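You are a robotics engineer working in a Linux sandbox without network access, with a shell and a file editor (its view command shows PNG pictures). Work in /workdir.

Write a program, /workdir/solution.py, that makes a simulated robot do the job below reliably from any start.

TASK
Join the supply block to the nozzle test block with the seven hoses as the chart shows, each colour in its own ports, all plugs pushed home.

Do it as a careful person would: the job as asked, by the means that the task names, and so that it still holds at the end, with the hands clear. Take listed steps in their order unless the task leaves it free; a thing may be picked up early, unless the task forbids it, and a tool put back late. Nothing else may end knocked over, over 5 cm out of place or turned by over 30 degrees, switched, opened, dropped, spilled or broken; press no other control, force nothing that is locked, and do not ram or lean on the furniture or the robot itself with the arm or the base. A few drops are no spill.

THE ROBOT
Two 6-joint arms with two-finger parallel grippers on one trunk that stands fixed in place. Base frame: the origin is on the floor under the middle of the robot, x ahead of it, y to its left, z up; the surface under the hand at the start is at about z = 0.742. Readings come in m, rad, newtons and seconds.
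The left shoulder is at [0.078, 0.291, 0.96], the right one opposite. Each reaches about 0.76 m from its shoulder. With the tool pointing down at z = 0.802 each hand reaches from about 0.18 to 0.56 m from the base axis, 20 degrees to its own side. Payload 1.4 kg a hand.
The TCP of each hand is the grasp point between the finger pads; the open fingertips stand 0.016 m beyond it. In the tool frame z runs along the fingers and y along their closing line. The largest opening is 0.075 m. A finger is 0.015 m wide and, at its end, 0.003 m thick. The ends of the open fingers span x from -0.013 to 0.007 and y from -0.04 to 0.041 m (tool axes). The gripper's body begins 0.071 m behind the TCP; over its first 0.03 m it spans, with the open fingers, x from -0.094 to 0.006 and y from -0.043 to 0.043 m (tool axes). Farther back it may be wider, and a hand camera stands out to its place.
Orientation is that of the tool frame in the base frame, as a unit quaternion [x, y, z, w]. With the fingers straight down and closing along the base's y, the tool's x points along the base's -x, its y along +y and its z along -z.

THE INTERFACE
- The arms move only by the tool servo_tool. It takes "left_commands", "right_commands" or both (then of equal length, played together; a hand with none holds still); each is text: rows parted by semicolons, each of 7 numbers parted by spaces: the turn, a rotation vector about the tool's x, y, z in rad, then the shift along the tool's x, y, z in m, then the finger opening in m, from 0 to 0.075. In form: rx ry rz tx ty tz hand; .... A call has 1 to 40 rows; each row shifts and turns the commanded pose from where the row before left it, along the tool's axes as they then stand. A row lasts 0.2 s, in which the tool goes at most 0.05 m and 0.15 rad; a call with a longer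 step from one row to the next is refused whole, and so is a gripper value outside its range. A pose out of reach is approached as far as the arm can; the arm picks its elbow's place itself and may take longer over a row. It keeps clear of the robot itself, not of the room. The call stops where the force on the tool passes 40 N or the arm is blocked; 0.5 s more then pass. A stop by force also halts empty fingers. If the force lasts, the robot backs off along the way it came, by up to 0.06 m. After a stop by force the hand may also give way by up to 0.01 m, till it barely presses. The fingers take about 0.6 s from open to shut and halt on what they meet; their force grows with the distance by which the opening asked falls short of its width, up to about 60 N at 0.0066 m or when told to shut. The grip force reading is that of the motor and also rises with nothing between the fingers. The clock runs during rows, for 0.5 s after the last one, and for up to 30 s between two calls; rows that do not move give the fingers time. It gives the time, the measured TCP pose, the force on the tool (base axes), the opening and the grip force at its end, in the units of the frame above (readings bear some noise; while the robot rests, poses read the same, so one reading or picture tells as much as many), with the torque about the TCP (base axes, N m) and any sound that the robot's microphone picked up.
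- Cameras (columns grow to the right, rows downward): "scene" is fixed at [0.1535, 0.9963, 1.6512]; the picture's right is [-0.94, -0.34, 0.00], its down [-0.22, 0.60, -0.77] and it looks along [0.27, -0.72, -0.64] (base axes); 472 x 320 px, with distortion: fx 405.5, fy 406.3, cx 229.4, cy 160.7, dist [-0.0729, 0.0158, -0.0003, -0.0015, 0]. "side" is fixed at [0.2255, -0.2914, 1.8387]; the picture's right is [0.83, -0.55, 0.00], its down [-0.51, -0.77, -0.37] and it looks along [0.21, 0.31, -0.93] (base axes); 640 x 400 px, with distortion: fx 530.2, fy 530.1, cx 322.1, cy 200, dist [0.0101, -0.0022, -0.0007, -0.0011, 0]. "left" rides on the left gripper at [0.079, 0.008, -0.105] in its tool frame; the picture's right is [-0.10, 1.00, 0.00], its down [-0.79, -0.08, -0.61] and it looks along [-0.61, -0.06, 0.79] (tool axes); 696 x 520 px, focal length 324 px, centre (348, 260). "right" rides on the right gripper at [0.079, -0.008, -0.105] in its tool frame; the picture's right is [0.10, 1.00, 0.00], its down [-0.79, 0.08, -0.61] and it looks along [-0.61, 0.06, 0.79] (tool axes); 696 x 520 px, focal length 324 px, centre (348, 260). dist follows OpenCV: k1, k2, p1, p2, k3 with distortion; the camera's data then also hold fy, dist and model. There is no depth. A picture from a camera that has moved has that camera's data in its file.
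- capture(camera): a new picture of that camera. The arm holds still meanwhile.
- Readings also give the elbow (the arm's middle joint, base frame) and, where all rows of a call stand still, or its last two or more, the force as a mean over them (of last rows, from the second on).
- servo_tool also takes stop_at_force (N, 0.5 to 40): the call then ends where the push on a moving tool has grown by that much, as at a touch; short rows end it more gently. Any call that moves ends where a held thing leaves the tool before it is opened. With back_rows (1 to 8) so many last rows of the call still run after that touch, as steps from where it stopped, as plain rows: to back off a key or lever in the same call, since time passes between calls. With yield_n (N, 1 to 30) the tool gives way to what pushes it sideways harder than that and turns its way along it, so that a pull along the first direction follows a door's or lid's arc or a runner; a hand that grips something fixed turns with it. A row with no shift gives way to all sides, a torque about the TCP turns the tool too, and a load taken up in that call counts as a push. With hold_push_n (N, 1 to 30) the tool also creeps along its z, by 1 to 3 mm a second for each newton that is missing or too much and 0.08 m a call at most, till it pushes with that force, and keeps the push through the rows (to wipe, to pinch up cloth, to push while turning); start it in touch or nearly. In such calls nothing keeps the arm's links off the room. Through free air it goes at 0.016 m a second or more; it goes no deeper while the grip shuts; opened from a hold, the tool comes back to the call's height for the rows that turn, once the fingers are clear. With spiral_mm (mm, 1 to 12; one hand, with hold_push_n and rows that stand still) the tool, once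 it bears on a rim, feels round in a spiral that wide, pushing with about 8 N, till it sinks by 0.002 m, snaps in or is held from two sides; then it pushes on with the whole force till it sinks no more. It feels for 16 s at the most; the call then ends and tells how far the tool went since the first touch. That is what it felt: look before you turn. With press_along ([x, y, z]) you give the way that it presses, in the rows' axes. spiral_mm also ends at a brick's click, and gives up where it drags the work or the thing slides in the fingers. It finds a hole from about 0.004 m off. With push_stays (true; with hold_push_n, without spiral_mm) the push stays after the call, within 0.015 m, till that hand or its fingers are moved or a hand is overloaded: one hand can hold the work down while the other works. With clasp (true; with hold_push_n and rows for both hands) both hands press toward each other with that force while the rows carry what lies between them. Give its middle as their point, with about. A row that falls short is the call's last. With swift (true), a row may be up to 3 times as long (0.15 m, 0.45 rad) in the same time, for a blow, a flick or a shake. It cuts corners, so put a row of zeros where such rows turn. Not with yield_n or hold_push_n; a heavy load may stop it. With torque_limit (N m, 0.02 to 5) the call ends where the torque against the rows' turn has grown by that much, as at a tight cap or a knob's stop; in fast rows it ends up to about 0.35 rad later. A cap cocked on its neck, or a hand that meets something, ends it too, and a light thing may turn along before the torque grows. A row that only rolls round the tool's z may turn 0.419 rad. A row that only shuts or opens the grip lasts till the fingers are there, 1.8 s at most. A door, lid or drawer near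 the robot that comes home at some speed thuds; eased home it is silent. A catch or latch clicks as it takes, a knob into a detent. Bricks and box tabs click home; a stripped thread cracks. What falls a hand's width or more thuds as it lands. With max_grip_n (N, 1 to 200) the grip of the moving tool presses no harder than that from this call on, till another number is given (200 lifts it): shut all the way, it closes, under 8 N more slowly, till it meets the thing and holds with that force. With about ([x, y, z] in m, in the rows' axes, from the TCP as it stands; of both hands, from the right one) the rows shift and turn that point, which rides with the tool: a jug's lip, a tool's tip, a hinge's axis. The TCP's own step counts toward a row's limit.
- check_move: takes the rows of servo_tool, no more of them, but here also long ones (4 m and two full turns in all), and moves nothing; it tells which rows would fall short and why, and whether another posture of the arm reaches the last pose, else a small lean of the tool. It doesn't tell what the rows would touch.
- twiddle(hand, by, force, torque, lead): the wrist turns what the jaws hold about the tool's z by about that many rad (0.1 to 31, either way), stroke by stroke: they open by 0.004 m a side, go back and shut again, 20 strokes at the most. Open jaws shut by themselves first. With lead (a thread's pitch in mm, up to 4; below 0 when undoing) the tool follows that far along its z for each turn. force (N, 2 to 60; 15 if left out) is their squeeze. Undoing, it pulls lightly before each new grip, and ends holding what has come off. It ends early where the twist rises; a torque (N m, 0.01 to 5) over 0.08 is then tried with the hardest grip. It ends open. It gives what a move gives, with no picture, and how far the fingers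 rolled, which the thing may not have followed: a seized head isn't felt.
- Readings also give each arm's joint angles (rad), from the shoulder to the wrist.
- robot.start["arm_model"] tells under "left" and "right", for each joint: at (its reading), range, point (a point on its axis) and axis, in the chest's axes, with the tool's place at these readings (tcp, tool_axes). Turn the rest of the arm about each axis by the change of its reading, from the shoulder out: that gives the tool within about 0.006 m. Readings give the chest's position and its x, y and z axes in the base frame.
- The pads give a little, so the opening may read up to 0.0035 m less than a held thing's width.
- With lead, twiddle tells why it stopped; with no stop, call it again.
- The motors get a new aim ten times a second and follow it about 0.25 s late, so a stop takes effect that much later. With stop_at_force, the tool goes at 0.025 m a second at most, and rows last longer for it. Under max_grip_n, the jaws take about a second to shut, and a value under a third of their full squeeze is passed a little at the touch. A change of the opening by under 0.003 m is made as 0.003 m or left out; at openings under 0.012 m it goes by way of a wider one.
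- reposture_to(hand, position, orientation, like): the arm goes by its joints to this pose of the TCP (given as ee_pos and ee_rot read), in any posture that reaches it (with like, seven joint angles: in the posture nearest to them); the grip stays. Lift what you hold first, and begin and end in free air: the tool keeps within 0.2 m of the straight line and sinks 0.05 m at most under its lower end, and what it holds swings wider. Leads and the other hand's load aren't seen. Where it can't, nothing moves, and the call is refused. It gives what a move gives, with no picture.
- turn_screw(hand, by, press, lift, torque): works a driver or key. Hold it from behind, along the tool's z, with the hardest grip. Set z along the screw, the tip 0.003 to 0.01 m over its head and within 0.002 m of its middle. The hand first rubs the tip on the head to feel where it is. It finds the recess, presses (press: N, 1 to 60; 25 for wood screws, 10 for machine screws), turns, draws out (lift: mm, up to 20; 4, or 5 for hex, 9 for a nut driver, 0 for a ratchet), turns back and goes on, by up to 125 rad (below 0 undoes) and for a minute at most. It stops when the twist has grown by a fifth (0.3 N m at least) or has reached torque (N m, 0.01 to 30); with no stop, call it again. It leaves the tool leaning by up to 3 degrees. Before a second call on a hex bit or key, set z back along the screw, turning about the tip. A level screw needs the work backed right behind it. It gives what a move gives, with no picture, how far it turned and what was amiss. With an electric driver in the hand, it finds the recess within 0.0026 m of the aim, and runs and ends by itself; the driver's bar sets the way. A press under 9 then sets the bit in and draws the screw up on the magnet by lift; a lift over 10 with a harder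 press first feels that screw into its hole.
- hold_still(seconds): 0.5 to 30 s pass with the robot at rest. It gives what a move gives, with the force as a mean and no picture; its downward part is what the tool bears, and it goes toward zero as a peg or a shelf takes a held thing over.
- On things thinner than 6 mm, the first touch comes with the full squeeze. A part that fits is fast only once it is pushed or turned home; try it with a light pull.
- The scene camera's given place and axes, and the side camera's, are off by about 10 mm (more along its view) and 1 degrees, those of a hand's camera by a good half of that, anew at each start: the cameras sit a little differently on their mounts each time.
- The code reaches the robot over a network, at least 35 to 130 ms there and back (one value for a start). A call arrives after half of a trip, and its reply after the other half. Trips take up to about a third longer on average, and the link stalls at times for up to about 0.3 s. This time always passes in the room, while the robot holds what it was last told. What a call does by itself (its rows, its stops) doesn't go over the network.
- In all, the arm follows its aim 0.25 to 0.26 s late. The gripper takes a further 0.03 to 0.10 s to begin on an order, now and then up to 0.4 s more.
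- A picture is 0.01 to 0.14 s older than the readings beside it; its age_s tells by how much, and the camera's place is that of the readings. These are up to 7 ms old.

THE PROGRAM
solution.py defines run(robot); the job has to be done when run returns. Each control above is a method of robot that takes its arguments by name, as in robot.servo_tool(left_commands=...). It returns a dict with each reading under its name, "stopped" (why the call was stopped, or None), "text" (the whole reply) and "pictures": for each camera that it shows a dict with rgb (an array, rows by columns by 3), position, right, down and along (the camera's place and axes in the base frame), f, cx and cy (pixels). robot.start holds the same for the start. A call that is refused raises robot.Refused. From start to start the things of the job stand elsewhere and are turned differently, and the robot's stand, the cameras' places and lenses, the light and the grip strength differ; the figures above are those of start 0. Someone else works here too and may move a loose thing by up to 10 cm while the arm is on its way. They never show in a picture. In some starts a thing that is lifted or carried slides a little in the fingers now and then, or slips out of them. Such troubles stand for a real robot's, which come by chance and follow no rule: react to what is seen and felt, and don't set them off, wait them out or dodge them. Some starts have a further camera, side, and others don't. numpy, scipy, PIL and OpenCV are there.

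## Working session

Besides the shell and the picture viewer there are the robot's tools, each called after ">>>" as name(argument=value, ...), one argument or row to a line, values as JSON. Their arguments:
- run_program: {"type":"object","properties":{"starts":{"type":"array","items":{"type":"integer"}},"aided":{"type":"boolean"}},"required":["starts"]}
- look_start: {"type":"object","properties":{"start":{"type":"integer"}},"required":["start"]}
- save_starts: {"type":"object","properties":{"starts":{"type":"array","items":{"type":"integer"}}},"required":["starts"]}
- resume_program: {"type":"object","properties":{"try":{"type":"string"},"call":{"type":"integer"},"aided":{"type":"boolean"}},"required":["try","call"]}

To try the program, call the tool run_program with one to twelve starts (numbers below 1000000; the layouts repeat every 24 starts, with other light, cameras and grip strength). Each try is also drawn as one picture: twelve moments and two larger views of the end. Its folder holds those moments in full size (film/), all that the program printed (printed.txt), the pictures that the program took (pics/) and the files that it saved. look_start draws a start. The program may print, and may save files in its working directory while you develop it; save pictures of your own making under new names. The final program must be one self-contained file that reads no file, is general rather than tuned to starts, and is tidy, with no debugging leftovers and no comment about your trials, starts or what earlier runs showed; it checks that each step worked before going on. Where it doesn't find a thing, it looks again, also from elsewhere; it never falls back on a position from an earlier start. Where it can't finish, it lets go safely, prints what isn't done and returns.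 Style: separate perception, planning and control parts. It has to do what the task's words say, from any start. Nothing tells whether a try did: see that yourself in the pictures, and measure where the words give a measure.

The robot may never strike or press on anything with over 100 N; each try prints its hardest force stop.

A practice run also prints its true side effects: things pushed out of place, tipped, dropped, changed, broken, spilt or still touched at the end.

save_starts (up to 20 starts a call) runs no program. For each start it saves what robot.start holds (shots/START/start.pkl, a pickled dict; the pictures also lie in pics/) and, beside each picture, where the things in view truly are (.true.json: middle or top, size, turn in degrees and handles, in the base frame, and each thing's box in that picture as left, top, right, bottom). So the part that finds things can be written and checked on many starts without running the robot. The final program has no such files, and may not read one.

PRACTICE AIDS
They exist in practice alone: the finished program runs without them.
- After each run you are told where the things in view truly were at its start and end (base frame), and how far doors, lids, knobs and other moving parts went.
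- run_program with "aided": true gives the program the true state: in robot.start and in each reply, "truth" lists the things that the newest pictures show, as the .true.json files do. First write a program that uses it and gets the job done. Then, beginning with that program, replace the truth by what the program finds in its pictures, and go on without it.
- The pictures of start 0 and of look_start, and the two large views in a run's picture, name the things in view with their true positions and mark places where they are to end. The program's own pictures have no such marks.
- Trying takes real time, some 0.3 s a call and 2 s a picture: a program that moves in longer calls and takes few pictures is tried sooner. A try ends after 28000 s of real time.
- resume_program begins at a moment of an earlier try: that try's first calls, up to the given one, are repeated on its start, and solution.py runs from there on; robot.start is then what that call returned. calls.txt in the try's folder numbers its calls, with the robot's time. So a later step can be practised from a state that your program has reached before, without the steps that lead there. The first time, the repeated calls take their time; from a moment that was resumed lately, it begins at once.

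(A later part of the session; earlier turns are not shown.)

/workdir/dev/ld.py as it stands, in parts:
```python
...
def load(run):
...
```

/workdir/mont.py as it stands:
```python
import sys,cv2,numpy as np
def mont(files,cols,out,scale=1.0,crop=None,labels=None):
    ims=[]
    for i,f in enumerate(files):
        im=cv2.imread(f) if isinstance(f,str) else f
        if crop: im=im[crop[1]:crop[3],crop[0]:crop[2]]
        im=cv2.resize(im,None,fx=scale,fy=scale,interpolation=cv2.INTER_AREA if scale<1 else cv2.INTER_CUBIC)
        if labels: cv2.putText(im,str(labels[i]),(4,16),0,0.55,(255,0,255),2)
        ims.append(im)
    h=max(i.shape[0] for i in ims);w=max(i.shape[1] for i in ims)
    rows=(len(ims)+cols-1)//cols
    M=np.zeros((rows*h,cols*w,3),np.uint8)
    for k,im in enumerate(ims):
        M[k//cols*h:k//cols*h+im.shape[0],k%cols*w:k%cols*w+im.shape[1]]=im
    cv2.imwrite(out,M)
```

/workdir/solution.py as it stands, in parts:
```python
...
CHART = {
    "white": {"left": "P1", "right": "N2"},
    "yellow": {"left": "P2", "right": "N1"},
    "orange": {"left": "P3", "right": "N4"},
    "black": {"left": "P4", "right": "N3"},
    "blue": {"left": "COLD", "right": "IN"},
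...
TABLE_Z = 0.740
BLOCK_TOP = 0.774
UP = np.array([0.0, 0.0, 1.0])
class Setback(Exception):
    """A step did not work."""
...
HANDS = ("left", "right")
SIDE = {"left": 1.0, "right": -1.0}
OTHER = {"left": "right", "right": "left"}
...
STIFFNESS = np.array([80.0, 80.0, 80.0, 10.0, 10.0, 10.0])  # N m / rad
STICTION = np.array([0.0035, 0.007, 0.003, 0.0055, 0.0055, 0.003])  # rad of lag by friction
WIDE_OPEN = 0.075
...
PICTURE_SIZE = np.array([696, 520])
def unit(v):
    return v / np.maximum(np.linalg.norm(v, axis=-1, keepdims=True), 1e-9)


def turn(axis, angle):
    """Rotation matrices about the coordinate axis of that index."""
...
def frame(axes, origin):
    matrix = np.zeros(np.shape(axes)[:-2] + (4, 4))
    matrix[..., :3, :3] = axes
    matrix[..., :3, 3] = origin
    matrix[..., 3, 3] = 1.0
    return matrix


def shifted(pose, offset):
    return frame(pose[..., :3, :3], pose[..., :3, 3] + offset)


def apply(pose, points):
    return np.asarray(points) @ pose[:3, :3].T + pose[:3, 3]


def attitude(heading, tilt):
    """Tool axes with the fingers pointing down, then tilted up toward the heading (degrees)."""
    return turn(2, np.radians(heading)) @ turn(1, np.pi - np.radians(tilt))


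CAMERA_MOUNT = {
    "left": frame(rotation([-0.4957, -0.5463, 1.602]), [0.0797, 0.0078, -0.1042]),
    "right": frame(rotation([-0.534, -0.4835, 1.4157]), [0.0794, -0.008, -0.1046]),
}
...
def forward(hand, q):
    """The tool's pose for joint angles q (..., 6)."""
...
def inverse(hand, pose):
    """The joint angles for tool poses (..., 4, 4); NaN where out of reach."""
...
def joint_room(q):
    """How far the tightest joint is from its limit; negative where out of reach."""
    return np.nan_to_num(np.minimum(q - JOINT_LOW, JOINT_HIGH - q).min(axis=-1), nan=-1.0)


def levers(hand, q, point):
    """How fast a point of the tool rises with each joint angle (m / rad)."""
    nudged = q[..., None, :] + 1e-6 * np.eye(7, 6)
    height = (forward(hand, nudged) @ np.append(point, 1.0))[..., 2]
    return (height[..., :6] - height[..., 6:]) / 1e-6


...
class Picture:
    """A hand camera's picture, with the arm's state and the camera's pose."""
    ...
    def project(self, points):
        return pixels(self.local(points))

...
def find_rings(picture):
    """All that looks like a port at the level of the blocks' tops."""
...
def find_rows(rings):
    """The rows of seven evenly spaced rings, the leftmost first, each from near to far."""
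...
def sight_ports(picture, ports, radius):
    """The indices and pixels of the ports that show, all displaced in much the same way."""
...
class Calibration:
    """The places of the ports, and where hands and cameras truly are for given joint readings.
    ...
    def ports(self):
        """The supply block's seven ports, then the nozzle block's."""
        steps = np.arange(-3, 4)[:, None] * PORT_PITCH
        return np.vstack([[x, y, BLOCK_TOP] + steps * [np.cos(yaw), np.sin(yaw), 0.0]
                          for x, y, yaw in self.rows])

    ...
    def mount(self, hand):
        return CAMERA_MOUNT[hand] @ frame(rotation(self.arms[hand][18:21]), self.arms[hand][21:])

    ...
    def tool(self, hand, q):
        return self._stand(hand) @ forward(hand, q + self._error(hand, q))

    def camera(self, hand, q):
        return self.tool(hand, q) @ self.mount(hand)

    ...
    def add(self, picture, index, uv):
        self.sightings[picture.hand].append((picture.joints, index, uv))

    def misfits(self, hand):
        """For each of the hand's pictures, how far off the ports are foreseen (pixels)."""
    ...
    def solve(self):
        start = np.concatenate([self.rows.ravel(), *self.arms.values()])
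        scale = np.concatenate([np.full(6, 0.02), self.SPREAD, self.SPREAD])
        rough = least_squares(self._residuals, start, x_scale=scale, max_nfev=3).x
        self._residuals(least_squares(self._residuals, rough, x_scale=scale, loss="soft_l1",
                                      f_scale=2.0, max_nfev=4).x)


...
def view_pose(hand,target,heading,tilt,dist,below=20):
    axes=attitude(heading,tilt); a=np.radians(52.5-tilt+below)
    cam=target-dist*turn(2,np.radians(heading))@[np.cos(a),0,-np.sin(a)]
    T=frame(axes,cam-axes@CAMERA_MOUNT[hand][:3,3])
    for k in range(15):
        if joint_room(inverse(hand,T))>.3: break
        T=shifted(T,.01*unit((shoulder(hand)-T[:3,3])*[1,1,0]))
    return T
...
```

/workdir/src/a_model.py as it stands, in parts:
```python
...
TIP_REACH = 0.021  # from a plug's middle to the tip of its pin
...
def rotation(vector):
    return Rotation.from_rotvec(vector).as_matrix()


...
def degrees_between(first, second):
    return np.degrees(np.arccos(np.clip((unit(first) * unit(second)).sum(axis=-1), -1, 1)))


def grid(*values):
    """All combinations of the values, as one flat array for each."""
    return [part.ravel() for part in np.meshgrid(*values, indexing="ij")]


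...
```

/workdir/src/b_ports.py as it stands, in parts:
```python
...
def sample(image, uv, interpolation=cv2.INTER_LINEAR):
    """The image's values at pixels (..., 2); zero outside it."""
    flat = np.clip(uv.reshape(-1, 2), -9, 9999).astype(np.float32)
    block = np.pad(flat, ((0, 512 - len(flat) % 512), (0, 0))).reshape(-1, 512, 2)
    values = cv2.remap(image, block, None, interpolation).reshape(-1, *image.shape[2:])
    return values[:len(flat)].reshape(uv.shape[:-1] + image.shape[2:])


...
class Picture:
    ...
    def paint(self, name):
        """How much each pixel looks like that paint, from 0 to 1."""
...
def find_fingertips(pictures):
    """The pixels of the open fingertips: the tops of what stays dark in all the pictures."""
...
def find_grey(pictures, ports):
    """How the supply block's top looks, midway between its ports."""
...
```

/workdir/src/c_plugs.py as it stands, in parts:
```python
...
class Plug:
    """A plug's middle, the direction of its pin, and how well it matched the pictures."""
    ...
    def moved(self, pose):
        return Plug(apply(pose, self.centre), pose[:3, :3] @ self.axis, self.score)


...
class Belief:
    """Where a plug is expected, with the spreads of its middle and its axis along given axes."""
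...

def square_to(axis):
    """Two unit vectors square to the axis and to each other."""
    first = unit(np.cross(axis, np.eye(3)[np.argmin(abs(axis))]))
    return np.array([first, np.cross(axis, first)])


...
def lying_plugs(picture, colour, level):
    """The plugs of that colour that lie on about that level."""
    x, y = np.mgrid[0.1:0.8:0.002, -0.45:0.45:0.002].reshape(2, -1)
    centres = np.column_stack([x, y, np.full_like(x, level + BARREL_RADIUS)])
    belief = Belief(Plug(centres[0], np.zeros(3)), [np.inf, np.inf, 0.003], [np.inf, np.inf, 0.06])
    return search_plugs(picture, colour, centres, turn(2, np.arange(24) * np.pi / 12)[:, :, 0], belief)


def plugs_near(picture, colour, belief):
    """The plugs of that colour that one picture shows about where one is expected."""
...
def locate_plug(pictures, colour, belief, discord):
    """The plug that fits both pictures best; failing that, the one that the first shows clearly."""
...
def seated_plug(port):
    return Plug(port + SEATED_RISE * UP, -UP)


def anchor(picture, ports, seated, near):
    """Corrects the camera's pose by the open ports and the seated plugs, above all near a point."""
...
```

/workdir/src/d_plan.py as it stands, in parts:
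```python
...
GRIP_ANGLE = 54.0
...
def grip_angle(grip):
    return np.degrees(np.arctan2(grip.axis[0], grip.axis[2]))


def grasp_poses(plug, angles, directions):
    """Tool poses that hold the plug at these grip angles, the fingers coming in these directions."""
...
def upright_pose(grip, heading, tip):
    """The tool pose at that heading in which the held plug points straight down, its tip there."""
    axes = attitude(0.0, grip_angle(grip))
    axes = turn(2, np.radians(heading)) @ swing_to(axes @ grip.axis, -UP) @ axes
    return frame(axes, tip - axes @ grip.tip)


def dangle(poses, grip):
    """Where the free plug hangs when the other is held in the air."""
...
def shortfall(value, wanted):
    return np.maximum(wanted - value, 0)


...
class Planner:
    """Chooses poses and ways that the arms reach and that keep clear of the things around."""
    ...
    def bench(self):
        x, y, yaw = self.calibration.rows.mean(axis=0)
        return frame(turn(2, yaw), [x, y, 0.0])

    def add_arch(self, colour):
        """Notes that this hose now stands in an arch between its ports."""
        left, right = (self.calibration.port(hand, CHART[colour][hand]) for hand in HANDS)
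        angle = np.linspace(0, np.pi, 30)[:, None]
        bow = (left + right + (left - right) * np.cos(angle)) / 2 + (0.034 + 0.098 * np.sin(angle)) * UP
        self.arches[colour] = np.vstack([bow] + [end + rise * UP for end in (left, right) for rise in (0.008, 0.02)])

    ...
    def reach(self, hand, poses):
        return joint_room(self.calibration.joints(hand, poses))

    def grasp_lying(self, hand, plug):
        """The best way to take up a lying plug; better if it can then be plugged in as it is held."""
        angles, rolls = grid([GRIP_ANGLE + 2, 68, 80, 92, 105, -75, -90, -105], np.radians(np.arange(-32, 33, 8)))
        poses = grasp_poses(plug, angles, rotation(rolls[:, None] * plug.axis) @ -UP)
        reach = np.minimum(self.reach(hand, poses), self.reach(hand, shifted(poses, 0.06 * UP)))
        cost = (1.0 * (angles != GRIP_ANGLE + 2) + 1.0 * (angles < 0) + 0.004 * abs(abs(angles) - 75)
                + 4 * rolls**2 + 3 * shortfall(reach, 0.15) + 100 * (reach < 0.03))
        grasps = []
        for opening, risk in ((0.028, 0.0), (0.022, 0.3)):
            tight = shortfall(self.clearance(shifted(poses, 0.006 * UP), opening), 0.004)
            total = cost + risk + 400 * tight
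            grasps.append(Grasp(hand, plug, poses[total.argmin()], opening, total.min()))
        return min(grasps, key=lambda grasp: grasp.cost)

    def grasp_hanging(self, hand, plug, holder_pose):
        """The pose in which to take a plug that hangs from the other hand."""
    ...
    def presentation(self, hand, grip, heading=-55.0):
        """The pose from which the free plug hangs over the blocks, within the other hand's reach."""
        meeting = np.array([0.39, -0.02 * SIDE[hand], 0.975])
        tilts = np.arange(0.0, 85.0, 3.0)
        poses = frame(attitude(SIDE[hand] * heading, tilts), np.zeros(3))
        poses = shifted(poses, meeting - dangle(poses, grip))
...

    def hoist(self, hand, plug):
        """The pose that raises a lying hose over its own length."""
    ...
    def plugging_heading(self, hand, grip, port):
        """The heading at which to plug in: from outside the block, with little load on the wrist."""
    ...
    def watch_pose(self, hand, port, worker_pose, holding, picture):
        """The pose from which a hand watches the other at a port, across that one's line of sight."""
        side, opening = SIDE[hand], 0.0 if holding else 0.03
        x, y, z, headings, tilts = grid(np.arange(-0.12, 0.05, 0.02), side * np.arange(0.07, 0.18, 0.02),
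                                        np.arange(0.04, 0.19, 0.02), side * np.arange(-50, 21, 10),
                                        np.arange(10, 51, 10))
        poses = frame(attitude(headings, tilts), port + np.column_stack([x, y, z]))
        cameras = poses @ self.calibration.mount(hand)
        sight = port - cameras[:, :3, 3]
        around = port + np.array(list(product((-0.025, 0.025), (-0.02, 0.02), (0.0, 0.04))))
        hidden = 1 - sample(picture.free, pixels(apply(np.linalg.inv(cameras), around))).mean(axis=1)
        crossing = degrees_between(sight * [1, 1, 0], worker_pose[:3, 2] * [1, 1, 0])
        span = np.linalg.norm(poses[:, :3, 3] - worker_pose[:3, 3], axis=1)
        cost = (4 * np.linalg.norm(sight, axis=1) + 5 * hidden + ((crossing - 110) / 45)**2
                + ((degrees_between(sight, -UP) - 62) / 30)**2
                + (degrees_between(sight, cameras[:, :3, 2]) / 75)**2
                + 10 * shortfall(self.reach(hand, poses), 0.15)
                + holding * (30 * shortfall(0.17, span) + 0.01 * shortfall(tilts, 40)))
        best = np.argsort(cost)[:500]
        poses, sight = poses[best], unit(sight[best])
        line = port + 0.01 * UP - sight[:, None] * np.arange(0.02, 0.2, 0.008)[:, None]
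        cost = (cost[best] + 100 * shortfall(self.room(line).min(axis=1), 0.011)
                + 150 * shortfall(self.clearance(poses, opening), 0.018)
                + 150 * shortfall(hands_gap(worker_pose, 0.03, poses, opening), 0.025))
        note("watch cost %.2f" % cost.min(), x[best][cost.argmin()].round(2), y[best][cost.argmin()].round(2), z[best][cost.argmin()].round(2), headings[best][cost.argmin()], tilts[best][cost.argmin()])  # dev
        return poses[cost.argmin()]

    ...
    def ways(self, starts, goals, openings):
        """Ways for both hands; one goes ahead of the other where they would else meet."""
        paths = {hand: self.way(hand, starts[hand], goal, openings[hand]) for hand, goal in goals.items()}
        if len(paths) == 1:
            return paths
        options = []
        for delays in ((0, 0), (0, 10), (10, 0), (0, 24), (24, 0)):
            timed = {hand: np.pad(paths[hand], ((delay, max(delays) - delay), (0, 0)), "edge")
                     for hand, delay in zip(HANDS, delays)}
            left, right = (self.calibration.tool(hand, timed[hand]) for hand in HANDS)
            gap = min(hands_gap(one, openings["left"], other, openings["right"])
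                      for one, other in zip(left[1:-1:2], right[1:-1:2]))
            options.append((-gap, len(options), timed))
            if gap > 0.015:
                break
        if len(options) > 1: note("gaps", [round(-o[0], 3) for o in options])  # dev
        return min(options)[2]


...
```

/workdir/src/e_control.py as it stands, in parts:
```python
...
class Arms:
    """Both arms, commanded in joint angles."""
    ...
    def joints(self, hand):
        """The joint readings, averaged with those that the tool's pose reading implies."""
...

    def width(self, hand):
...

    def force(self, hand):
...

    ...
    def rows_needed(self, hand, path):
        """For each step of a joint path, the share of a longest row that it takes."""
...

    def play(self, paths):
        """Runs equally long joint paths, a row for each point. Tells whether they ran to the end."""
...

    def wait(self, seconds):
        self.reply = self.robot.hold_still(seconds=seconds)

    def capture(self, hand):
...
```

```bash
cd /workdir; python3 - <<'E'
s=open('src/e_control.py').read()
a=s.index('    def wait(self')
s=s[:a]+'''    def must_play(self, paths):
        if not self.play(paths):
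            raise Setback(f"the arm was stopped ({self.reply['stopped']})")

    def glide(self, paths, pace, settle=()):
        """Follows joint paths with a gentle start and end, at that share of the top speed.

        The hands to settle then sway about their goals ever less, which frees the joints of friction.
        """
        effort = np.max([self.rows_needed(hand, path) for hand, path in paths.items()], axis=0)
        marks = np.append(0, np.cumsum(effort + 1e-6))
        share = np.linspace(0, 1, int(np.ceil(marks[-1] / pace)) + 1)[1:]
        wanted = marks[-1] * (share - 0.08 * np.sin(2 * np.pi * share))
        rows = {hand: np.column_stack([np.interp(wanted, marks, angles) for angles in path.T])
                for hand, path in paths.items()}
        if settle:
            rows = {hand: np.vstack([path, path[-1] + (hand in settle) * np.outer(self.SHAKE, STICTION)])
                    for hand, path in rows.items()}
        self.must_play(rows)

    def trust_readings(self, hand):
        """Takes the settled hand's readings for what it is commanded."""
        self.aim[hand] = self.joints(hand)

    def grip(self, hand, opening):
        self.opening[hand] = opening
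        self.play({hand: [self.aim[hand]]})

'''+s[a:]
open('src/e_control.py','w').write(s)
E
cat > src/f_job.py <<'E'
class Job:
    """The steps of the job, each checked before the next."""

    REST = {hand: frame(attitude(0.0, 10.0), [0.32, 0.33 * SIDE[hand], 1.0]) for hand in HANDS}
    # Heading, tilt, distance, and how far beyond the middle of the ports to look.
    SURVEY = [(-80, 48, 0.26, 0.02), (-45, 38, 0.40, 0.0), (0, 35, 0.22, 0.0), (-30, 25, 0.2, 0.06),
              (-60, 10, 0.2, -0.02), (-10, -20, 0.22, -0.03), (10, 0, 0.27, -0.05)]

    def __init__(self, robot):
        self.arms = Arms(robot)
        self.calibration = self.planner = None
        self.grips = {}  # for each hand that holds a plug, that plug in the tool frame
        self.seated = {}  # for each port index, the colour of the plug that is home in it

    # ---- looking and moving ----

    def look(self, hand):
        picture = self.calibration.picture(hand, self.arms.capture(hand), self.arms.joints(hand), self.arms.width(hand))
        keep(picture, self)  # dev
        return picture

    def pose(self, hand):
        return self.calibration.tool(hand, self.arms.joints(hand))

    def held_plug(self, hand):
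        return self.grips[hand].moved(self.pose(hand))

    def travel(self, poses, settle=(), pace=0.6):
        goals = {hand: self.calibration.joints(hand, pose) for hand, pose in poses.items()}
        if min(joint_room(goal) for goal in goals.values()) < -0.02:
            raise Setback("a pose is out of reach")
        self.arms.glide(self.planner.ways(self.arms.aim, goals, self.arms.opening), pace, settle)

    def straight(self, hand, pose, steps):
        """Joint angles for a short way to the pose, ahead of it by the joints' friction."""
        start, goal = self.arms.aim[hand], self.calibration.joints(hand, pose)
        lead = STICTION * np.tanh((goal - start) / STICTION)
        return np.linspace(start, goal, steps + 1)[1:] + lead

    def holds_plug(self, hand):
        return self.arms.opening[hand] == 0 and 0.0105 < self.arms.width(hand) < 0.0155

    # ---- the survey ----

    def sweep_to(self, poses):
        self.arms.glide({hand: np.linspace(self.arms.aim[hand], inverse(hand, pose), 25)
                         for hand, pose in poses.items()}, 0.7)
        self.arms.wait(0.5)

    def first_sight(self, hand):
        """Looks across the table till both rows of ports are in one picture."""
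        places = [(x, y) for x in (0.41, 0.52, 0.3) for y in (-0.01, -0.1, 0.07, -0.18, 0.15)]
        if self.calibration:
            places.insert(0, self.calibration.ports.mean(axis=0)[:2])
        for place in places:
            self.sweep_to({hand: view_pose(hand, np.append(place, BLOCK_TOP), -80, 24, 0.36)})
            q = self.arms.joints(hand)
            picture = Picture(hand, self.arms.capture(hand), q, forward(hand, q) @ CAMERA_MOUNT[hand], None, [])
            keep(picture, self)  # dev
            rows = find_rows(find_rings(picture))
            if len(rows) == 2:
                return picture, rows
        raise Setback("the ports were not found")

    def survey(self):
        """Finds the ports and calibrates each arm by views of them from many sides."""
        self.sweep_to(self.REST)
        for hand in HANDS:
            picture, rows = self.first_sight(hand)
            calibration = self.calibration = self.calibration or Calibration(rows)
            calibration.add(picture, np.arange(14), picture.project(np.vstack(rows)))
            pictures = [picture]
            for heading, tilt, distance, beyond in self.SURVEY:
                calibration.solve()
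                target = calibration.ports.mean(axis=0) + [beyond, 0.02 * SIDE[hand], 0.0]
                self.sweep_to({hand: view_pose(hand, target, heading, tilt, distance)})
                pictures.append(self.look(hand))
                index, uv = sight_ports(pictures[-1], calibration.ports, 30)
                if len(index) >= 4:
                    calibration.add(pictures[-1], index, uv)
            calibration.fingertips[hand] = find_fingertips(pictures)
            calibration.solve()
            for picture in pictures:
                picture.camera = calibration.camera(hand, picture.joints)
            calibration.grey[hand] = find_grey(pictures, calibration.ports)
            note(hand, [(len(m), *m.mean(0).round(1).tolist()) for m in calibration.misfits(hand)])  # dev
            self.sweep_to({hand: self.REST[hand]})
        self.planner = Planner(self.calibration)
        note("bench", self.planner.bench[:2, 3])  # dev

    # ---- taking up a hose ----

    def find_hose(self, colour):
        """Looks the table over, as far as needed, for the plug of that colour that is best to take."""
        first = "left" if CHART[colour]["left"].startswith("P") else "right"
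        views = [(-0.11, 0.2, 0, -10), (0.0, 0.2, -60, 5), (0.16, 0.2, 0, 20), (0.0, 0.0, -60, 5),
                 (-0.11, 0.33, 0, -10), (-0.16, 0.03, -30, -5)]
        grasps = []
        for number, (hand, (x, y, heading, tilt)) in enumerate(product((first, OTHER[first]), views)):
            target = apply(self.planner.bench, [x, SIDE[hand] * y, TABLE_Z])
            self.arms.opening[hand] = WIDE_OPEN
            self.travel({hand: view_pose(hand, target, heading, tilt, 0.31), OTHER[hand]: self.REST[OTHER[hand]]})
            self.arms.wait(0.5)
            picture = self.look(hand)
            for plug in lying_plugs(picture, colour, TABLE_Z):
                if plug.score > 0.5 and is_painted(picture, colour, plug):
                    grasps += [self.planner.grasp_lying(taker, plug) for taker in (hand, OTHER[hand])]
                    seen("lying", colour, plug, [picture], "cost %.2f %.2f" % (grasps[-2].cost, grasps[-1].cost))  # dev
            best = min(grasps, key=lambda grasp: grasp.cost, default=None)
            if best and best.cost < 2.0 + number:
                return best
        raise Setback("the hose was not found within reach")

    def pick_up(self, colour):
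        grasp = self.find_hose(colour)
        hand = grasp.hand
        self.arms.opening[hand] = 0.05
        self.travel({hand: shifted(grasp.pose, 0.05 * UP), OTHER[hand]: self.REST[OTHER[hand]]}, [hand])
        self.arms.trust_readings(hand)
        picture = self.look(hand)
        plugs = plugs_near(picture, colour, Belief(grasp.plug, [0.008, 0.008, 0.002], [0.3, 0.3, 0.06]))
        if plugs: seen("close", colour, plugs[0], [picture])  # dev
        if not plugs or plugs[0].score < 0.45 or not is_painted(picture, colour, plugs[0]):
            raise Setback("the plug is no longer where it was seen")
        grasp = self.planner.grasp_lying(hand, plugs[0])
        self.arms.opening[hand] = grasp.opening
        self.travel({hand: shifted(grasp.pose, 0.024 * UP)}, [hand])
        self.arms.must_play({hand: self.straight(hand, grasp.pose, 5)})
        grip = grasp.plug.moved(np.linalg.inv(self.pose(hand)))
        note("pick", hand, "angle %.0f open %.3f cost %.2f" % (grip_angle(grip), grasp.opening, grasp.cost), grip.centre * 1000, "roll %.2f" % grasp.pose[2, 1])  # dev
        self.arms.grip(hand, 0.0)
        note("width", self.arms.width(hand))  # dev
        self.arms.must_play({hand: self.straight(hand, shifted(grasp.pose, 0.04 * UP), 4)})
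        self.confirm_grip(hand, colour, grip)
        self.travel({hand: self.planner.hoist(hand, grasp.plug)}, pace=0.5)

    def confirm_grip(self, hand, colour, grip):
        """Checks by the opening and by eye that the hand holds the plug, and notes how."""
        picture = self.look(hand)
        grip = Plug(grip.centre * [1, 0, 1], unit(grip.axis * [1, 0, 1]))
        pose = self.pose(hand)
        plugs = plugs_near(picture, colour, Belief(grip.moved(pose), [0.003, 0.001, 0.003], [0.1, 0.03, 0.1], pose[:3, :3]))
        if plugs: g = plugs[0].moved(np.linalg.inv(pose)); seen("held", colour, plugs[0], [picture], "w %.4f angle %.0f/%.0f" % (self.arms.width(hand), grip_angle(g), grip_angle(grip)), (g.centre * 1000).round(1), (grip.centre * 1000).round(1))  # dev
        if not self.holds_plug(hand):
            raise Setback("the fingers did not close on the plug")
        self.grips[hand] = grip

    # ---- passing the hose between the hands ----

    def take_hanging(self, hand, colour):
        """Takes the plug that hangs from the other hand."""
        holder = OTHER[hand]
        offer = self.planner.presentation(holder, self.grips[holder])
        plug = Plug(dangle(offer, self.grips[holder]), -UP)
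        grasp = self.planner.grasp_hanging(hand, plug, offer)
        if hand in self.grips:
            self.travel({holder: offer, hand: grasp}, pace=0.5)
            del self.grips[hand]
            self.arms.grip(hand, WIDE_OPEN)
        self.arms.opening[hand] = WIDE_OPEN
        self.travel({holder: offer, hand: view_pose(hand, plug.centre, -70, 55, 0.26)}, pace=0.45)
        belief = Belief(plug, 0.04, 0.3)
        self.arms.wait(1.5)
        for step in range(5):
            pictures = [self.look(hand), self.look(holder)]
            plug = locate_plug(pictures, colour, belief, 0.003)
            seen("hanging", colour, plug, pictures, "off", ((plug.centre - belief.plug.centre) * 1000).round(1), plug.axis.round(2))  # dev
            if plug.score < 0.3:
                raise Setback("the hanging plug was not found")
            grip = plug.moved(np.linalg.inv(self.pose(hand)))
            grasp = self.planner.grasp_hanging(hand, plug, self.pose(holder))
            if np.linalg.norm(grip.centre - GRIP_POINT) < 0.008 and abs(grip_angle(grip) - GRIP_ANGLE) < 5:
                self.arms.must_play({hand: self.straight(hand, shifted(self.pose(hand), plug.centre - apply(self.pose(hand), GRIP_POINT)), 2)})
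                self.arms.grip(hand, 0.0)
                self.confirm_grip(hand, colour, Plug(GRIP_POINT, grip.axis))
                return
            self.travel({hand: grasp}, [hand], 0.5)
            self.arms.trust_readings(hand)
            belief = Belief(plug, 0.008, 0.15)
        raise Setback("the hanging plug kept moving away")

    def well_held(self, hand):
        grip = self.grips.get(hand)
        return grip is not None and abs(grip_angle(grip) - GRIP_ANGLE) < 8

    # ---- plugging in ----

    def measure(self, hand, colour, port, spread):
        """Finds the held plug in both cameras' pictures, relative to the ports."""
        pictures = [self.look(hand), self.look(OTHER[hand])]
        marks = [anchor(picture, self.calibration.ports, self.seated, port) for picture in pictures]
        pose = pictures[0].camera @ np.linalg.inv(self.calibration.mount(hand))
        belief = Belief(self.grips[hand].moved(pose), [spread, 0.001, spread], [40 * spread, 0.03, 40 * spread], pose[:3, :3])
        plug = locate_plug(pictures, colour, belief, 0.0007)
        grip = plug.moved(np.linalg.inv(pose))
        seen("port", colour, plug, pictures, "marks", marks, "tip", ((plug.tip - port) * 1000).round(1), "lean", np.degrees(plug.axis[:2]).round(1), "grip %.1f" % grip_angle(grip), (grip.centre * 1000).round(1), belief=belief, port=port)  # dev
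        if plug.score < 0.15:
            raise Setback("the held plug was not seen")
        self.grips[hand] = grip
        return plug

    def pressing(self, hand, q, forces):
        """Joint angles to command so that the plug, resting at q, presses down with these forces."""
        return q - np.outer(forces, levers(hand, q, self.grips[hand].tip) / STIFFNESS)

    def plug_in(self, hand, colour):
        other, port = OTHER[hand], self.calibration.port(hand, CHART[colour][hand])
        heading = self.planner.plugging_heading(hand, self.grips[hand], port)
        pose = upright_pose(self.grips[hand], heading, port + HOVER * UP)
        blank = self.calibration.picture(other, np.zeros((*PICTURE_SIZE[::-1], 3)), self.arms.joints(other), self.arms.width(other))
        watch = self.planner.watch_pose(other, port, pose, other in self.grips, blank)
        note("plug in", hand, "heading", heading)  # dev
        self.travel({hand: shifted(pose, 0.004 * UP), other: watch}, [hand], 0.5)
        self.arms.trust_readings(hand)
        aimed = self.measure(hand, colour, port, 0.003).moved(np.linalg.inv(self.pose(hand)))
        nudge = np.zeros(3)
        for attempt in range(8):
            pose = upright_pose(aimed, heading, port + nudge)
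            self.travel({hand: shifted(pose, HOVER * UP)}, [hand], 0.3)
            descent = self.straight(hand, shifted(pose, -0.002 * UP), 4)
            resting = descent[-1]
            self.arms.must_play({hand: np.vstack([descent, self.pressing(hand, resting, [2, 4, 6])])})
            plug = self.measure(hand, colour, port, 0.0015)
            miss = (port - plug.tip) * [1, 1, 0]
            if np.linalg.norm(miss) < 0.0011 and degrees_between(plug.axis, -UP) < 3:
                self.arms.play({hand: self.pressing(hand, resting, [10, 14, 18, 22, 26, 29, 31, 33, 28, 23, 18, 13, 8, 4])})
                note("stroke", self.arms.heard, self.arms.force(hand), truth(colour, plug))  # dev
                if "snap" in self.arms.heard:
                    self.seated[int(np.linalg.norm(self.calibration.ports - port, axis=1).argmin())] = colour
                    self.let_go(hand, pose)
                    note("seated", truth(colour, seated_plug(port)))  # dev
                    return
            self.arms.must_play({hand: np.vstack([resting, self.calibration.joints(hand, shifted(pose, HOVER * UP))])})
            nudge += 0.8 * miss
            axis = unit(aimed.axis + 0.7 * (plug.axis + UP) @ pose[:3, :3])
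            aimed = Plug(aimed.tip - TIP_REACH * axis, axis)
        raise Setback("the plug did not snap in")

    def let_go(self, hand, pose):
        """Opens the fingers round a seated plug and draws them back."""
        self.arms.play({hand: [self.calibration.joints(hand, shifted(pose, -0.009 * UP))]})
        del self.grips[hand]
        self.arms.grip(hand, 0.03)
        back = 0.025 * UP - 0.035 * unit(pose[:3, 2] * [1, 1, 0])
        self.arms.glide({hand: np.linspace(self.arms.aim[hand], self.calibration.joints(hand, shifted(pose, back)), 5)}, 0.3, [hand])
        self.arms.trust_readings(hand)

    def connect(self, colour):
        self.pick_up(colour)
        for _ in range(4):
            lacking = sorted((hand for hand in HANDS if not self.well_held(hand)), key=self.grips.__contains__)
            if not lacking:
                break
            self.take_hanging(lacking[0], colour)
        snapshot(self, "held " + colour)  # dev
        for hand in HANDS:
            self.plug_in(hand, colour)


def run(robot):
    job = Job(robot)
    if not restore(job):  # dev
        job.survey()
    for colour in ORDER(job):
        snapshot(job, "hose " + colour)  # dev
        job.connect(colour)
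E
python3 - <<'E'
s=open('/workdir/src/c_plugs.py').read()
s=s.replace('''def square_to(axis):''','''def is_painted(picture, colour, plug):
    along = plug.centre + np.linspace(-0.007, 0.007, 5)[:, None] * plug.axis
    return sample(picture.paint(colour), picture.project(along)).mean() > 0.45


def square_to(axis):''')
open('/workdir/src/c_plugs.py','w').write(s)
E
cat > dev/wrap.py <<'E'

# ---------------- development wrapper
import pickle as _pickle, contextlib as _ctx, time as _time, traceback as _tb, base64 as _b64, copy as _copy
np.set_printoptions(precision=4, suppress=True, linewidth=170)
LOG=[]; EV=[]
def note(*a): print('[%d t%.0f]'%(PROXY.n,PROXY.t),*a,flush=True)
def keep(p,job):
    p.n=sum(e['kind']=='capture' for e in LOG)-1
    LOG[-1].update(q=p.joints,hand=p.hand,opening=job.arms.width(p.hand),camera=p.camera,qo=job.arms.joints(OTHER[p.hand]),oo=job.arms.width(OTHER[p.hand]),seated=dict(job.seated))
def truth(colour,plug):
    tr=[t for t in (PROXY.truth or []) if t['name']==colour+' hose plug']
    if not tr: return ''
    t=min(tr,key=lambda t:np.linalg.norm(t['centre']-plug.centre))
    return 'T%s tilt %s d%s'%((np.array(t['centre'])*1000).round().astype(int),t.get('tilt',0),((plug.centre-t['centre'])*1000).round(1))
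def _plain(x):
    if isinstance(x,(Plug,Belief)): return {k:_plain(v) for k,v in x.__dict__.items()}
    return x
def seen(kind,colour,plug,pictures,*a,**kw):
    note(kind,colour,'%.2f'%plug.score,*a,truth(colour,plug))
    EV.append(dict(kind=kind,colour=colour,plug=_plain(plug),pics=[p.n for p in pictures],cams=[p.camera for p in pictures],n=PROXY.n,truth=PROXY.truth,**{k:_plain(v) for k,v in kw.items()}))
def snapshot(job,label):
    note('=====',label)
    st=dict(cal=dict(job.calibration.__dict__),planner={k:v for k,v in job.planner.__dict__.items() if k!='calibration'},aim=job.arms.aim,opening=job.arms.opening,grips={h:_plain(g) for h,g in job.grips.items()},rest={k:v for k,v in job.__dict__.items() if k not in('arms','calibration','planner','grips')})
    LOG.append(dict(kind='snap',n=PROXY.n,label=label,state=_copy.deepcopy(st)))
def restore(job):
    if not globals().get('SNAP'): return False
    st=_pickle.loads(_b64.b64decode(SNAP))
    job.calibration=Calibration.__new__(Calibration); job.calibration.__dict__.update(st['cal'])
    job.planner=Planner(job.calibration); job.planner.__dict__.update(st['planner'])
    job.arms.aim=st['aim']; job.arms.opening=st['opening']; job.grips={h:Plug(**g) for h,g in st['grips'].items()}; job.__dict__.update(st['rest'])
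    return True
class _Proxy:
    def __init__(s,robot): s._r=robot; s.start=robot.start; s.n=globals().get('CALL0',0); s.t=robot.start['t']; s.t0=s.t; s.truth=robot.start.get('truth')
    def __getattr__(s,name):
        def call(**kw):
            if s.t-s.t0>globals().get('TMAX',1e9): raise SystemError('time limit')
            r=getattr(s._r,name)(**kw); s.n+=1; s.t=r.get('t',s.t); s.truth=r.get('truth',s.truth)
            e={k:v for k,v in r.items() if k not in('pictures','text')}
            LOG.append(dict(kind=name,n=s.n,kw=kw,r=e))
            x={k:v for k,v in e.items() if not k.startswith(('left','right','chest','stop')) and k not in('t','truth')}
            if name!='capture' and (x or r['stopped']): note('   !!',r['stopped'] or '',x)
            return r
        return call
_run=run
def run(robot):
    global PROXY
    PROXY=_Proxy(robot); LOG.append(dict(kind='start',n=0,r={k:v for k,v in robot.start.items() if k not in('pictures','text')}))
    t0=_time.time()
    with open('out.txt','w') as f, _ctx.redirect_stdout(f):
        try: _run(PROXY)
        except Exception: _tb.print_exc(file=f,limit=-3)
        finally:
            print('END t%.0f real %.0f cpu %.0f calls %d'%(PROXY.t,_time.time()-t0,_time.process_time(),PROXY.n)); _pickle.dump(LOG,open('log.pkl','wb')); _pickle.dump(EV,open('ev.pkl','wb'))
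E
cat > build.py <<'E'
"""build.py 'extra code' [run label]  -> development solution.py"""
import sys,glob,pickle,base64
s=''.join(open(f).read() for f in sorted(glob.glob('/workdir/src/*.py')))+open('/workdir/dev/wrap.py').read()
s+='\nORDER=lambda job: list(CHART)\n'+(sys.argv[1] if len(sys.argv)>1 else '')+'\n'
if len(sys.argv)>2:
    e=[e for e in pickle.load(open('/workdir/runs/%s/log.pkl'%sys.argv[2],'rb')) if e['kind']=='snap' and (e['label']==sys.argv[3] or str(e['n'])==sys.argv[3])][0]
    s+='CALL0=%d\nSNAP=%r\n'%(e['n'],base64.b64encode(pickle.dumps(e['state']))); print('resume at',e['n'])
open('/workdir/solution.py','w').write(s); compile(s,'solution.py','exec')
E
cat > dev/k2.py <<'E'
from ld import *
import time,ld
ld.note=print
C=pickle.load(open('cal025.pkl','rb'))
for s in (24,26,35):
    cal=Calibration.__new__(Calibration); cal.__dict__.update(C[s]); cal.grey={h:np.ones(3) for h in HANDS}
    P=Planner(cal); g=Plug(GRIP_POINT,turn(1,np.radians(54))[:,2]); print(s,P.bench[:2,3])
    for x,y,yaw in ((-.15,.25,180),(-.06,.16,176),(-.15,.135,180),(.14,.14,0),(.22,.24,0),(-.15,-.02,180),(-.1,-.145,170)):
        pl=Plug(apply(P.bench,[x,y,.747]),turn(2,np.radians(yaw))[:,0]); o=[]
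        for h in HANDS:
            G=P.grasp_lying(h,pl); gg=pl.moved(np.linalg.inv(G.pose)); o.append('%s cost %.2f a %.0f roll %.2f o %.3f hoist %.2f'%(h,G.cost,grip_angle(gg),G.pose[2,1],G.opening,P.reach(h,P.hoist(h,pl))))
        print(x,y,o)
    off=P.presentation('left',g); tk=P.grasp_hanging('right',Plug(dangle(off,g),-UP),off); print(off[:3,3],tk[:3,3],view_pose('right',tk[:3,3],-70,55,.26)[:3,3])
    for c in CHART:
        aim={'left':cal.joints('left',off),'right':cal.joints('right',tk)}
        for h in HANDS:
            t0=time.time();port=cal.port(h,CHART[c][h]); hd=P.plugging_heading(h,g,port); T=upright_pose(g,hd,port+HOVER*UP); o=OTHER[h]
            bl=cal.picture(o,np.zeros((520,696,3)),aim[o],.013 if h=='left' else .03)
            print(c,h,hd,'lever %.3f'%abs(levers(h,cal.joints(h,T),g.tip)[3:]).max(),end=' ')
            W=P.watch_pose(o,port,T,h=='left',bl); goal={h:cal.joints(h,T),o:cal.joints(o,W)}
            P.ways(aim,goal,{'left':0 if h=='left' else .03,'right':0}); aim=goal
        P.add_arch(c)
    print('%.1fs'%(time.time()-t0))
E
cd dev; export OMP_NUM_THREADS=1; python3 k2.py
```

```text
24 [ 0.4594 -0.0003]
-0.15 0.25 ['left cost 0.08 a 56 roll 0.00 o 0.028 hoist 0.29', 'right cost 2.43 a -105 roll -0.28 o 0.028 hoist 0.32']
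-0.06 0.16 ['left cost 1.02 a 80 roll 0.00 o 0.028 hoist 0.31', 'right cost 1.95 a 105 roll 0.28 o 0.022 hoist 0.32']
-0.15 0.135 ['left cost 1.23 a 105 roll 0.00 o 0.028 hoist 0.27', 'right cost 1.23 a 105 roll 0.00 o 0.028 hoist 0.22']
0.14 0.14 ['left cost 3.82 a -75 roll -0.41 o 0.022 hoist 0.33', 'right cost 106.21 a 56 roll 0.41 o 0.022 hoist 0.32']
0.22 0.24 ['left cost 103.36 a 56 roll 0.14 o 0.028 hoist 0.30', 'right cost 103.53 a 56 roll 0.00 o 0.028 hoist 0.32']
-0.15 -0.02 ['left cost 0.97 a 56 roll -0.41 o 0.028 hoist 0.24', 'right cost 1.10 a 80 roll -0.14 o 0.028 hoist 0.35']
-0.1 -0.145 ['left cost 4.86 a 105 roll -0.14 o 0.022 hoist 0.31', 'right cost 0.74 a 56 roll 0.28 o 0.022 hoist 0.22']
[0.3021 0.1055 1.1332] [ 0.3875 -0.0268  0.983 ] [ 0.3408 -0.1317  1.0726]
yellow left -87.5 lever 0.112 watch cost 0.86 -0.02 -0.07 0.04 -10.0 40
yellow right 87.5 lever 0.107 watch cost 0.84 -0.02 0.07 0.04 10.0 30
gaps [np.float64(0.006), np.float64(-0.017), np.float64(0.031)]
white left -87.5 lever 0.113 watch cost 1.04 -0.06 -0.07 0.08 10.0 40
white right 87.5 lever 0.106 watch cost 0.93 -0.04 0.07 0.06 0.0 40
black left -87.5 lever 0.108 watch cost 0.86 -0.02 -0.07 0.04 -10.0 40
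black right 87.5 lever 0.104 watch cost 0.85 -0.02 0.07 0.04 10.0 30
gaps [np.float64(0.006), np.float64(-0.017), np.float64(0.031)]
orange left -87.5 lever 0.110 watch cost 1.04 -0.06 -0.07 0.08 10.0 40
orange right 87.5 lever 0.102 watch cost 0.93 -0.04 0.07 0.06 0.0 40
green left -87.5 lever 0.099 watch cost 0.87 0.0 -0.07 0.04 -0.0 40
green right 87.5 lever 0.100 watch cost 0.85 -0.02 0.07 0.04 10.0 30
gaps [np.float64(0.002), np.float64(-0.015), np.float64(0.034)]
blue left -87.5 lever 0.106 watch cost 1.13 -0.08 -0.07 0.1 10.0 40
blue right 87.5 lever 0.097 watch cost 1.03 -0.06 0.07 0.08 0.0 40
red left -87.5 lever 0.103 watch cost 1.04 -0.06 -0.07 0.08 10.0 40
red right 87.5 lever 0.094 watch cost 0.96 -0.04 0.07 0.06 10.0 30
0.4s
26 [ 0.3609 -0.1554]
-0.15 0.25 ['left cost 0.08 a 56 roll 0.00 o 0.028 hoist 0.30', 'right cost 0.25 a 56 roll 0.14 o 0.028 hoist 0.25']
-0.06 0.16 ['left cost 0.39 a 56 roll -0.28 o 0.028 hoist 0.21', 'right cost 1.02 a 80 roll 0.00 o 0.028 hoist 0.29']
-0.15 0.135 ['left cost 3.67 a 92 roll 0.00 o 0.028 hoist 0.28', 'right cost 3.67 a 92 roll 0.00 o 0.028 hoist 0.22']
0.14 0.14 ['left cost 2.81 a -75 roll -0.14 o 0.028 hoist 0.28', 'right cost 4.30 a -75 roll 0.00 o 0.022 hoist 0.24']
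0.22 0.24 ['left cost 9.43 a -75 roll -0.41 o 0.028 hoist 0.39', 'right cost 101.76 a 56 roll -0.14 o 0.028 hoist 0.21']
-0.15 -0.02 ['left cost 0.97 a 56 roll -0.41 o 0.028 hoist 0.22', 'right cost 0.69 a 56 roll -0.28 o 0.022 hoist 0.22']
-0.1 -0.145 ['left cost 10.25 a -90 roll 0.53 o 0.022 hoist 0.32', 'right cost 0.69 a 56 roll 0.28 o 0.022 hoist 0.22']
[0.3026 0.1048 1.1366] [ 0.3875 -0.0268  0.983 ] [ 0.3408 -0.1317  1.0726]
yellow left -95.0 lever 0.115 watch cost 0.83 0.0 -0.07 0.04 -10.0 40
yellow right 90.0 lever 0.116 watch cost 0.93 -0.02 0.07 0.06 0.0 40
gaps [np.float64(0.009), np.float64(-0.006), np.float64(0.031)]
white left -92.5 lever 0.115 watch cost 1.12 -0.06 -0.07 0.08 10.0 40
white right 92.5 lever 0.114 watch cost 0.94 -0.04 0.07 0.06 10.0 40
black left -100.0 lever 0.115 watch cost 0.84 -0.02 -0.07 0.04 -20.0 40
black right 92.5 lever 0.114 watch cost 0.86 -0.02 0.07 0.04 10.0 30
gaps [np.float64(0.007), np.float64(-0.018), np.float64(0.033)]
orange left -97.5 lever 0.114 watch cost 1.18 -0.06 -0.07 0.08 10.0 40
orange right 90.0 lever 0.115 watch cost 1.00 -0.02 0.07 0.08 20.0 50
green left -110.0 lever 0.115 watch cost 1.84 -0.02 -0.07 0.08 -20.0 30
green right 90.0 lever 0.115 watch cost 1.01 -0.02 0.07 0.06 20.0 30
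gaps [np.float64(0.004), np.float64(-0.03), np.float64(0.024)]
blue left -105.0 lever 0.109 watch cost 1.29 -0.1 -0.07 0.1 -0.0 40
blue right 87.5 lever 0.116 watch cost 1.17 -0.08 0.07 0.1 -10.0 30
gaps [np.float64(0.005), np.float64(-0.014), np.float64(0.052)]
red left -107.5 lever 0.112 watch cost 1.73 -0.06 -0.07 0.1 10.0 40
red right 87.5 lever 0.114 watch cost 1.50 -0.04 0.07 0.08 10.0 20
gaps [np.float64(0.013), np.float64(-0.004), np.float64(0.046)]
0.5s
35 [0.3439 0.0417]
-0.15 0.25 ['left cost 0.08 a 56 roll 0.00 o 0.028 hoist 0.21', 'right cost 6.94 a 80 roll 0.53 o 0.028 hoist 0.27']
-0.06 0.16 ['left cost 0.39 a 56 roll -0.28 o 0.028 hoist 0.23', 'right cost 1.73 a 92 roll 0.28 o 0.022 hoist 0.26']
-0.15 0.135 ['left cost 3.67 a 92 roll 0.00 o 0.028 hoist 0.21', 'right cost 3.67 a 92 roll 0.00 o 0.028 hoist 0.38']
0.14 0.14 ['left cost 2.82 a -75 roll -0.14 o 0.028 hoist 0.20', 'right cost 106.27 a -75 roll -0.14 o 0.028 hoist 0.26']
0.22 0.24 ['left cost 9.46 a -75 roll -0.41 o 0.028 hoist 0.24', 'right cost 103.53 a 56 roll 0.00 o 0.028 hoist 0.25']
-0.15 -0.02 ['left cost 0.69 a 56 roll -0.28 o 0.022 hoist 0.22', 'right cost 0.98 a 56 roll -0.28 o 0.022 hoist 0.30']
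-0.1 -0.145 ['left cost 2.86 a 80 roll 0.14 o 0.022 hoist 0.34', 'right cost 0.69 a 56 roll 0.28 o 0.022 hoist 0.22']
[0.3026 0.1048 1.1366] [ 0.3875 -0.0268  0.983 ] [ 0.3408 -0.1317  1.0726]
yellow left -87.5 lever 0.101 watch cost 0.82 0.02 -0.07 0.04 -0.0 40
yellow right 87.5 lever 0.096 watch cost 0.83 -0.02 0.07 0.04 10.0 40
gaps [np.float64(0.008), np.float64(-0.009), np.float64(0.033)]
white left -87.5 lever 0.102 watch cost 1.10 -0.08 -0.07 0.08 20.0 40
white right 87.5 lever 0.101 watch cost 0.90 -0.04 0.07 0.04 10.0 40
black left -87.5 lever 0.096 watch cost 0.82 0.02 -0.07 0.04 -0.0 40
black right 87.5 lever 0.107 watch cost 0.83 -0.02 0.07 0.04 10.0 40
gaps [np.float64(0.008), np.float64(-0.009), np.float64(0.033)]
orange left -87.5 lever 0.099 watch cost 1.12 -0.06 -0.07 0.1 20.0 40
orange right 87.5 lever 0.114 watch cost 1.09 -0.04 0.07 0.08 0.0 30
green left -92.5 lever 0.092 watch cost 2.38 0.0 -0.07 0.1 -10.0 40
green right 90.0 lever 0.115 watch cost 1.09 -0.06 0.07 0.08 10.0 30
gaps [np.float64(0.004), np.float64(-0.007), np.float64(0.034)]
blue left -87.5 lever 0.093 watch cost 1.15 -0.08 -0.07 0.1 20.0 40
blue right 95.0 lever 0.110 watch cost 1.24 -0.06 0.07 0.1 0.0 30
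red left -87.5 lever 0.097 watch cost 1.71 -0.06 -0.07 0.12 10.0 40
red right 97.5 lever 0.114 watch cost 2.22 -0.04 0.07 0.08 10.0 20
gaps [np.float64(0.005), np.float64(0.002), np.float64(0.044)]
0.4s
```

```bash
cd /workdir; python3 - <<'E'
s=open('/workdir/src/d_plan.py').read()
s=s.replace("side * np.arange(0.07, 0.18, 0.02)","side * np.arange(0.09, 0.18, 0.02)")
s=s.replace("+ holding * (30 * shortfall(0.17, span) +","+ holding * (30 * shortfall(0.17, span) + 10 * shortfall(span, 0.12) +")
s=s.replace('''        angles, rolls = grid([GRIP_ANGLE + 2, 68, 80, 92, 105, -75, -90, -105], np.radians(np.arange(-32, 33, 8)))
        poses = grasp_poses(plug, angles, rotation(rolls[:, None] * plug.axis) @ -UP)
''','''        angles, rolls, skews = grid([GRIP_ANGLE + 3, 68, 80, 92, 105, -75, -90, -105],
                                    np.radians(np.arange(-24, 25, 8)), np.radians(np.arange(-16, 17, 8)))
        poses = grasp_poses(plug, angles, rotation(rolls[:, None] * plug.axis) @ -UP)
        # The closing fingers turn a plug that lies a little askew between them.
        poses = frame(turn(2, skews), plug.centre - turn(2, skews) @ plug.centre) @ poses
''').replace("angles != GRIP_ANGLE + 2","angles != GRIP_ANGLE + 3").replace("+ 4 * rolls**2 + 3","+ 4 * rolls**2 + 4 * skews**2 + 3").replace("[round(-o[0], 3) for o in options]","np.array([-o[0] for o in options])")
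s=s.replace("total = cost + risk + 400 * tight","total = cost + risk * (1 + 5 * abs(skews)) + 400 * tight")
open('/workdir/src/d_plan.py','w').write(s)
E
python3 build.py "TMAX=300
ORDER=lambda job: [['yellow','white'],['black','orange'],['blue','red']][int(job.planner.bench[0,3]*1e5)%3]"
```

```text
(no output)
```

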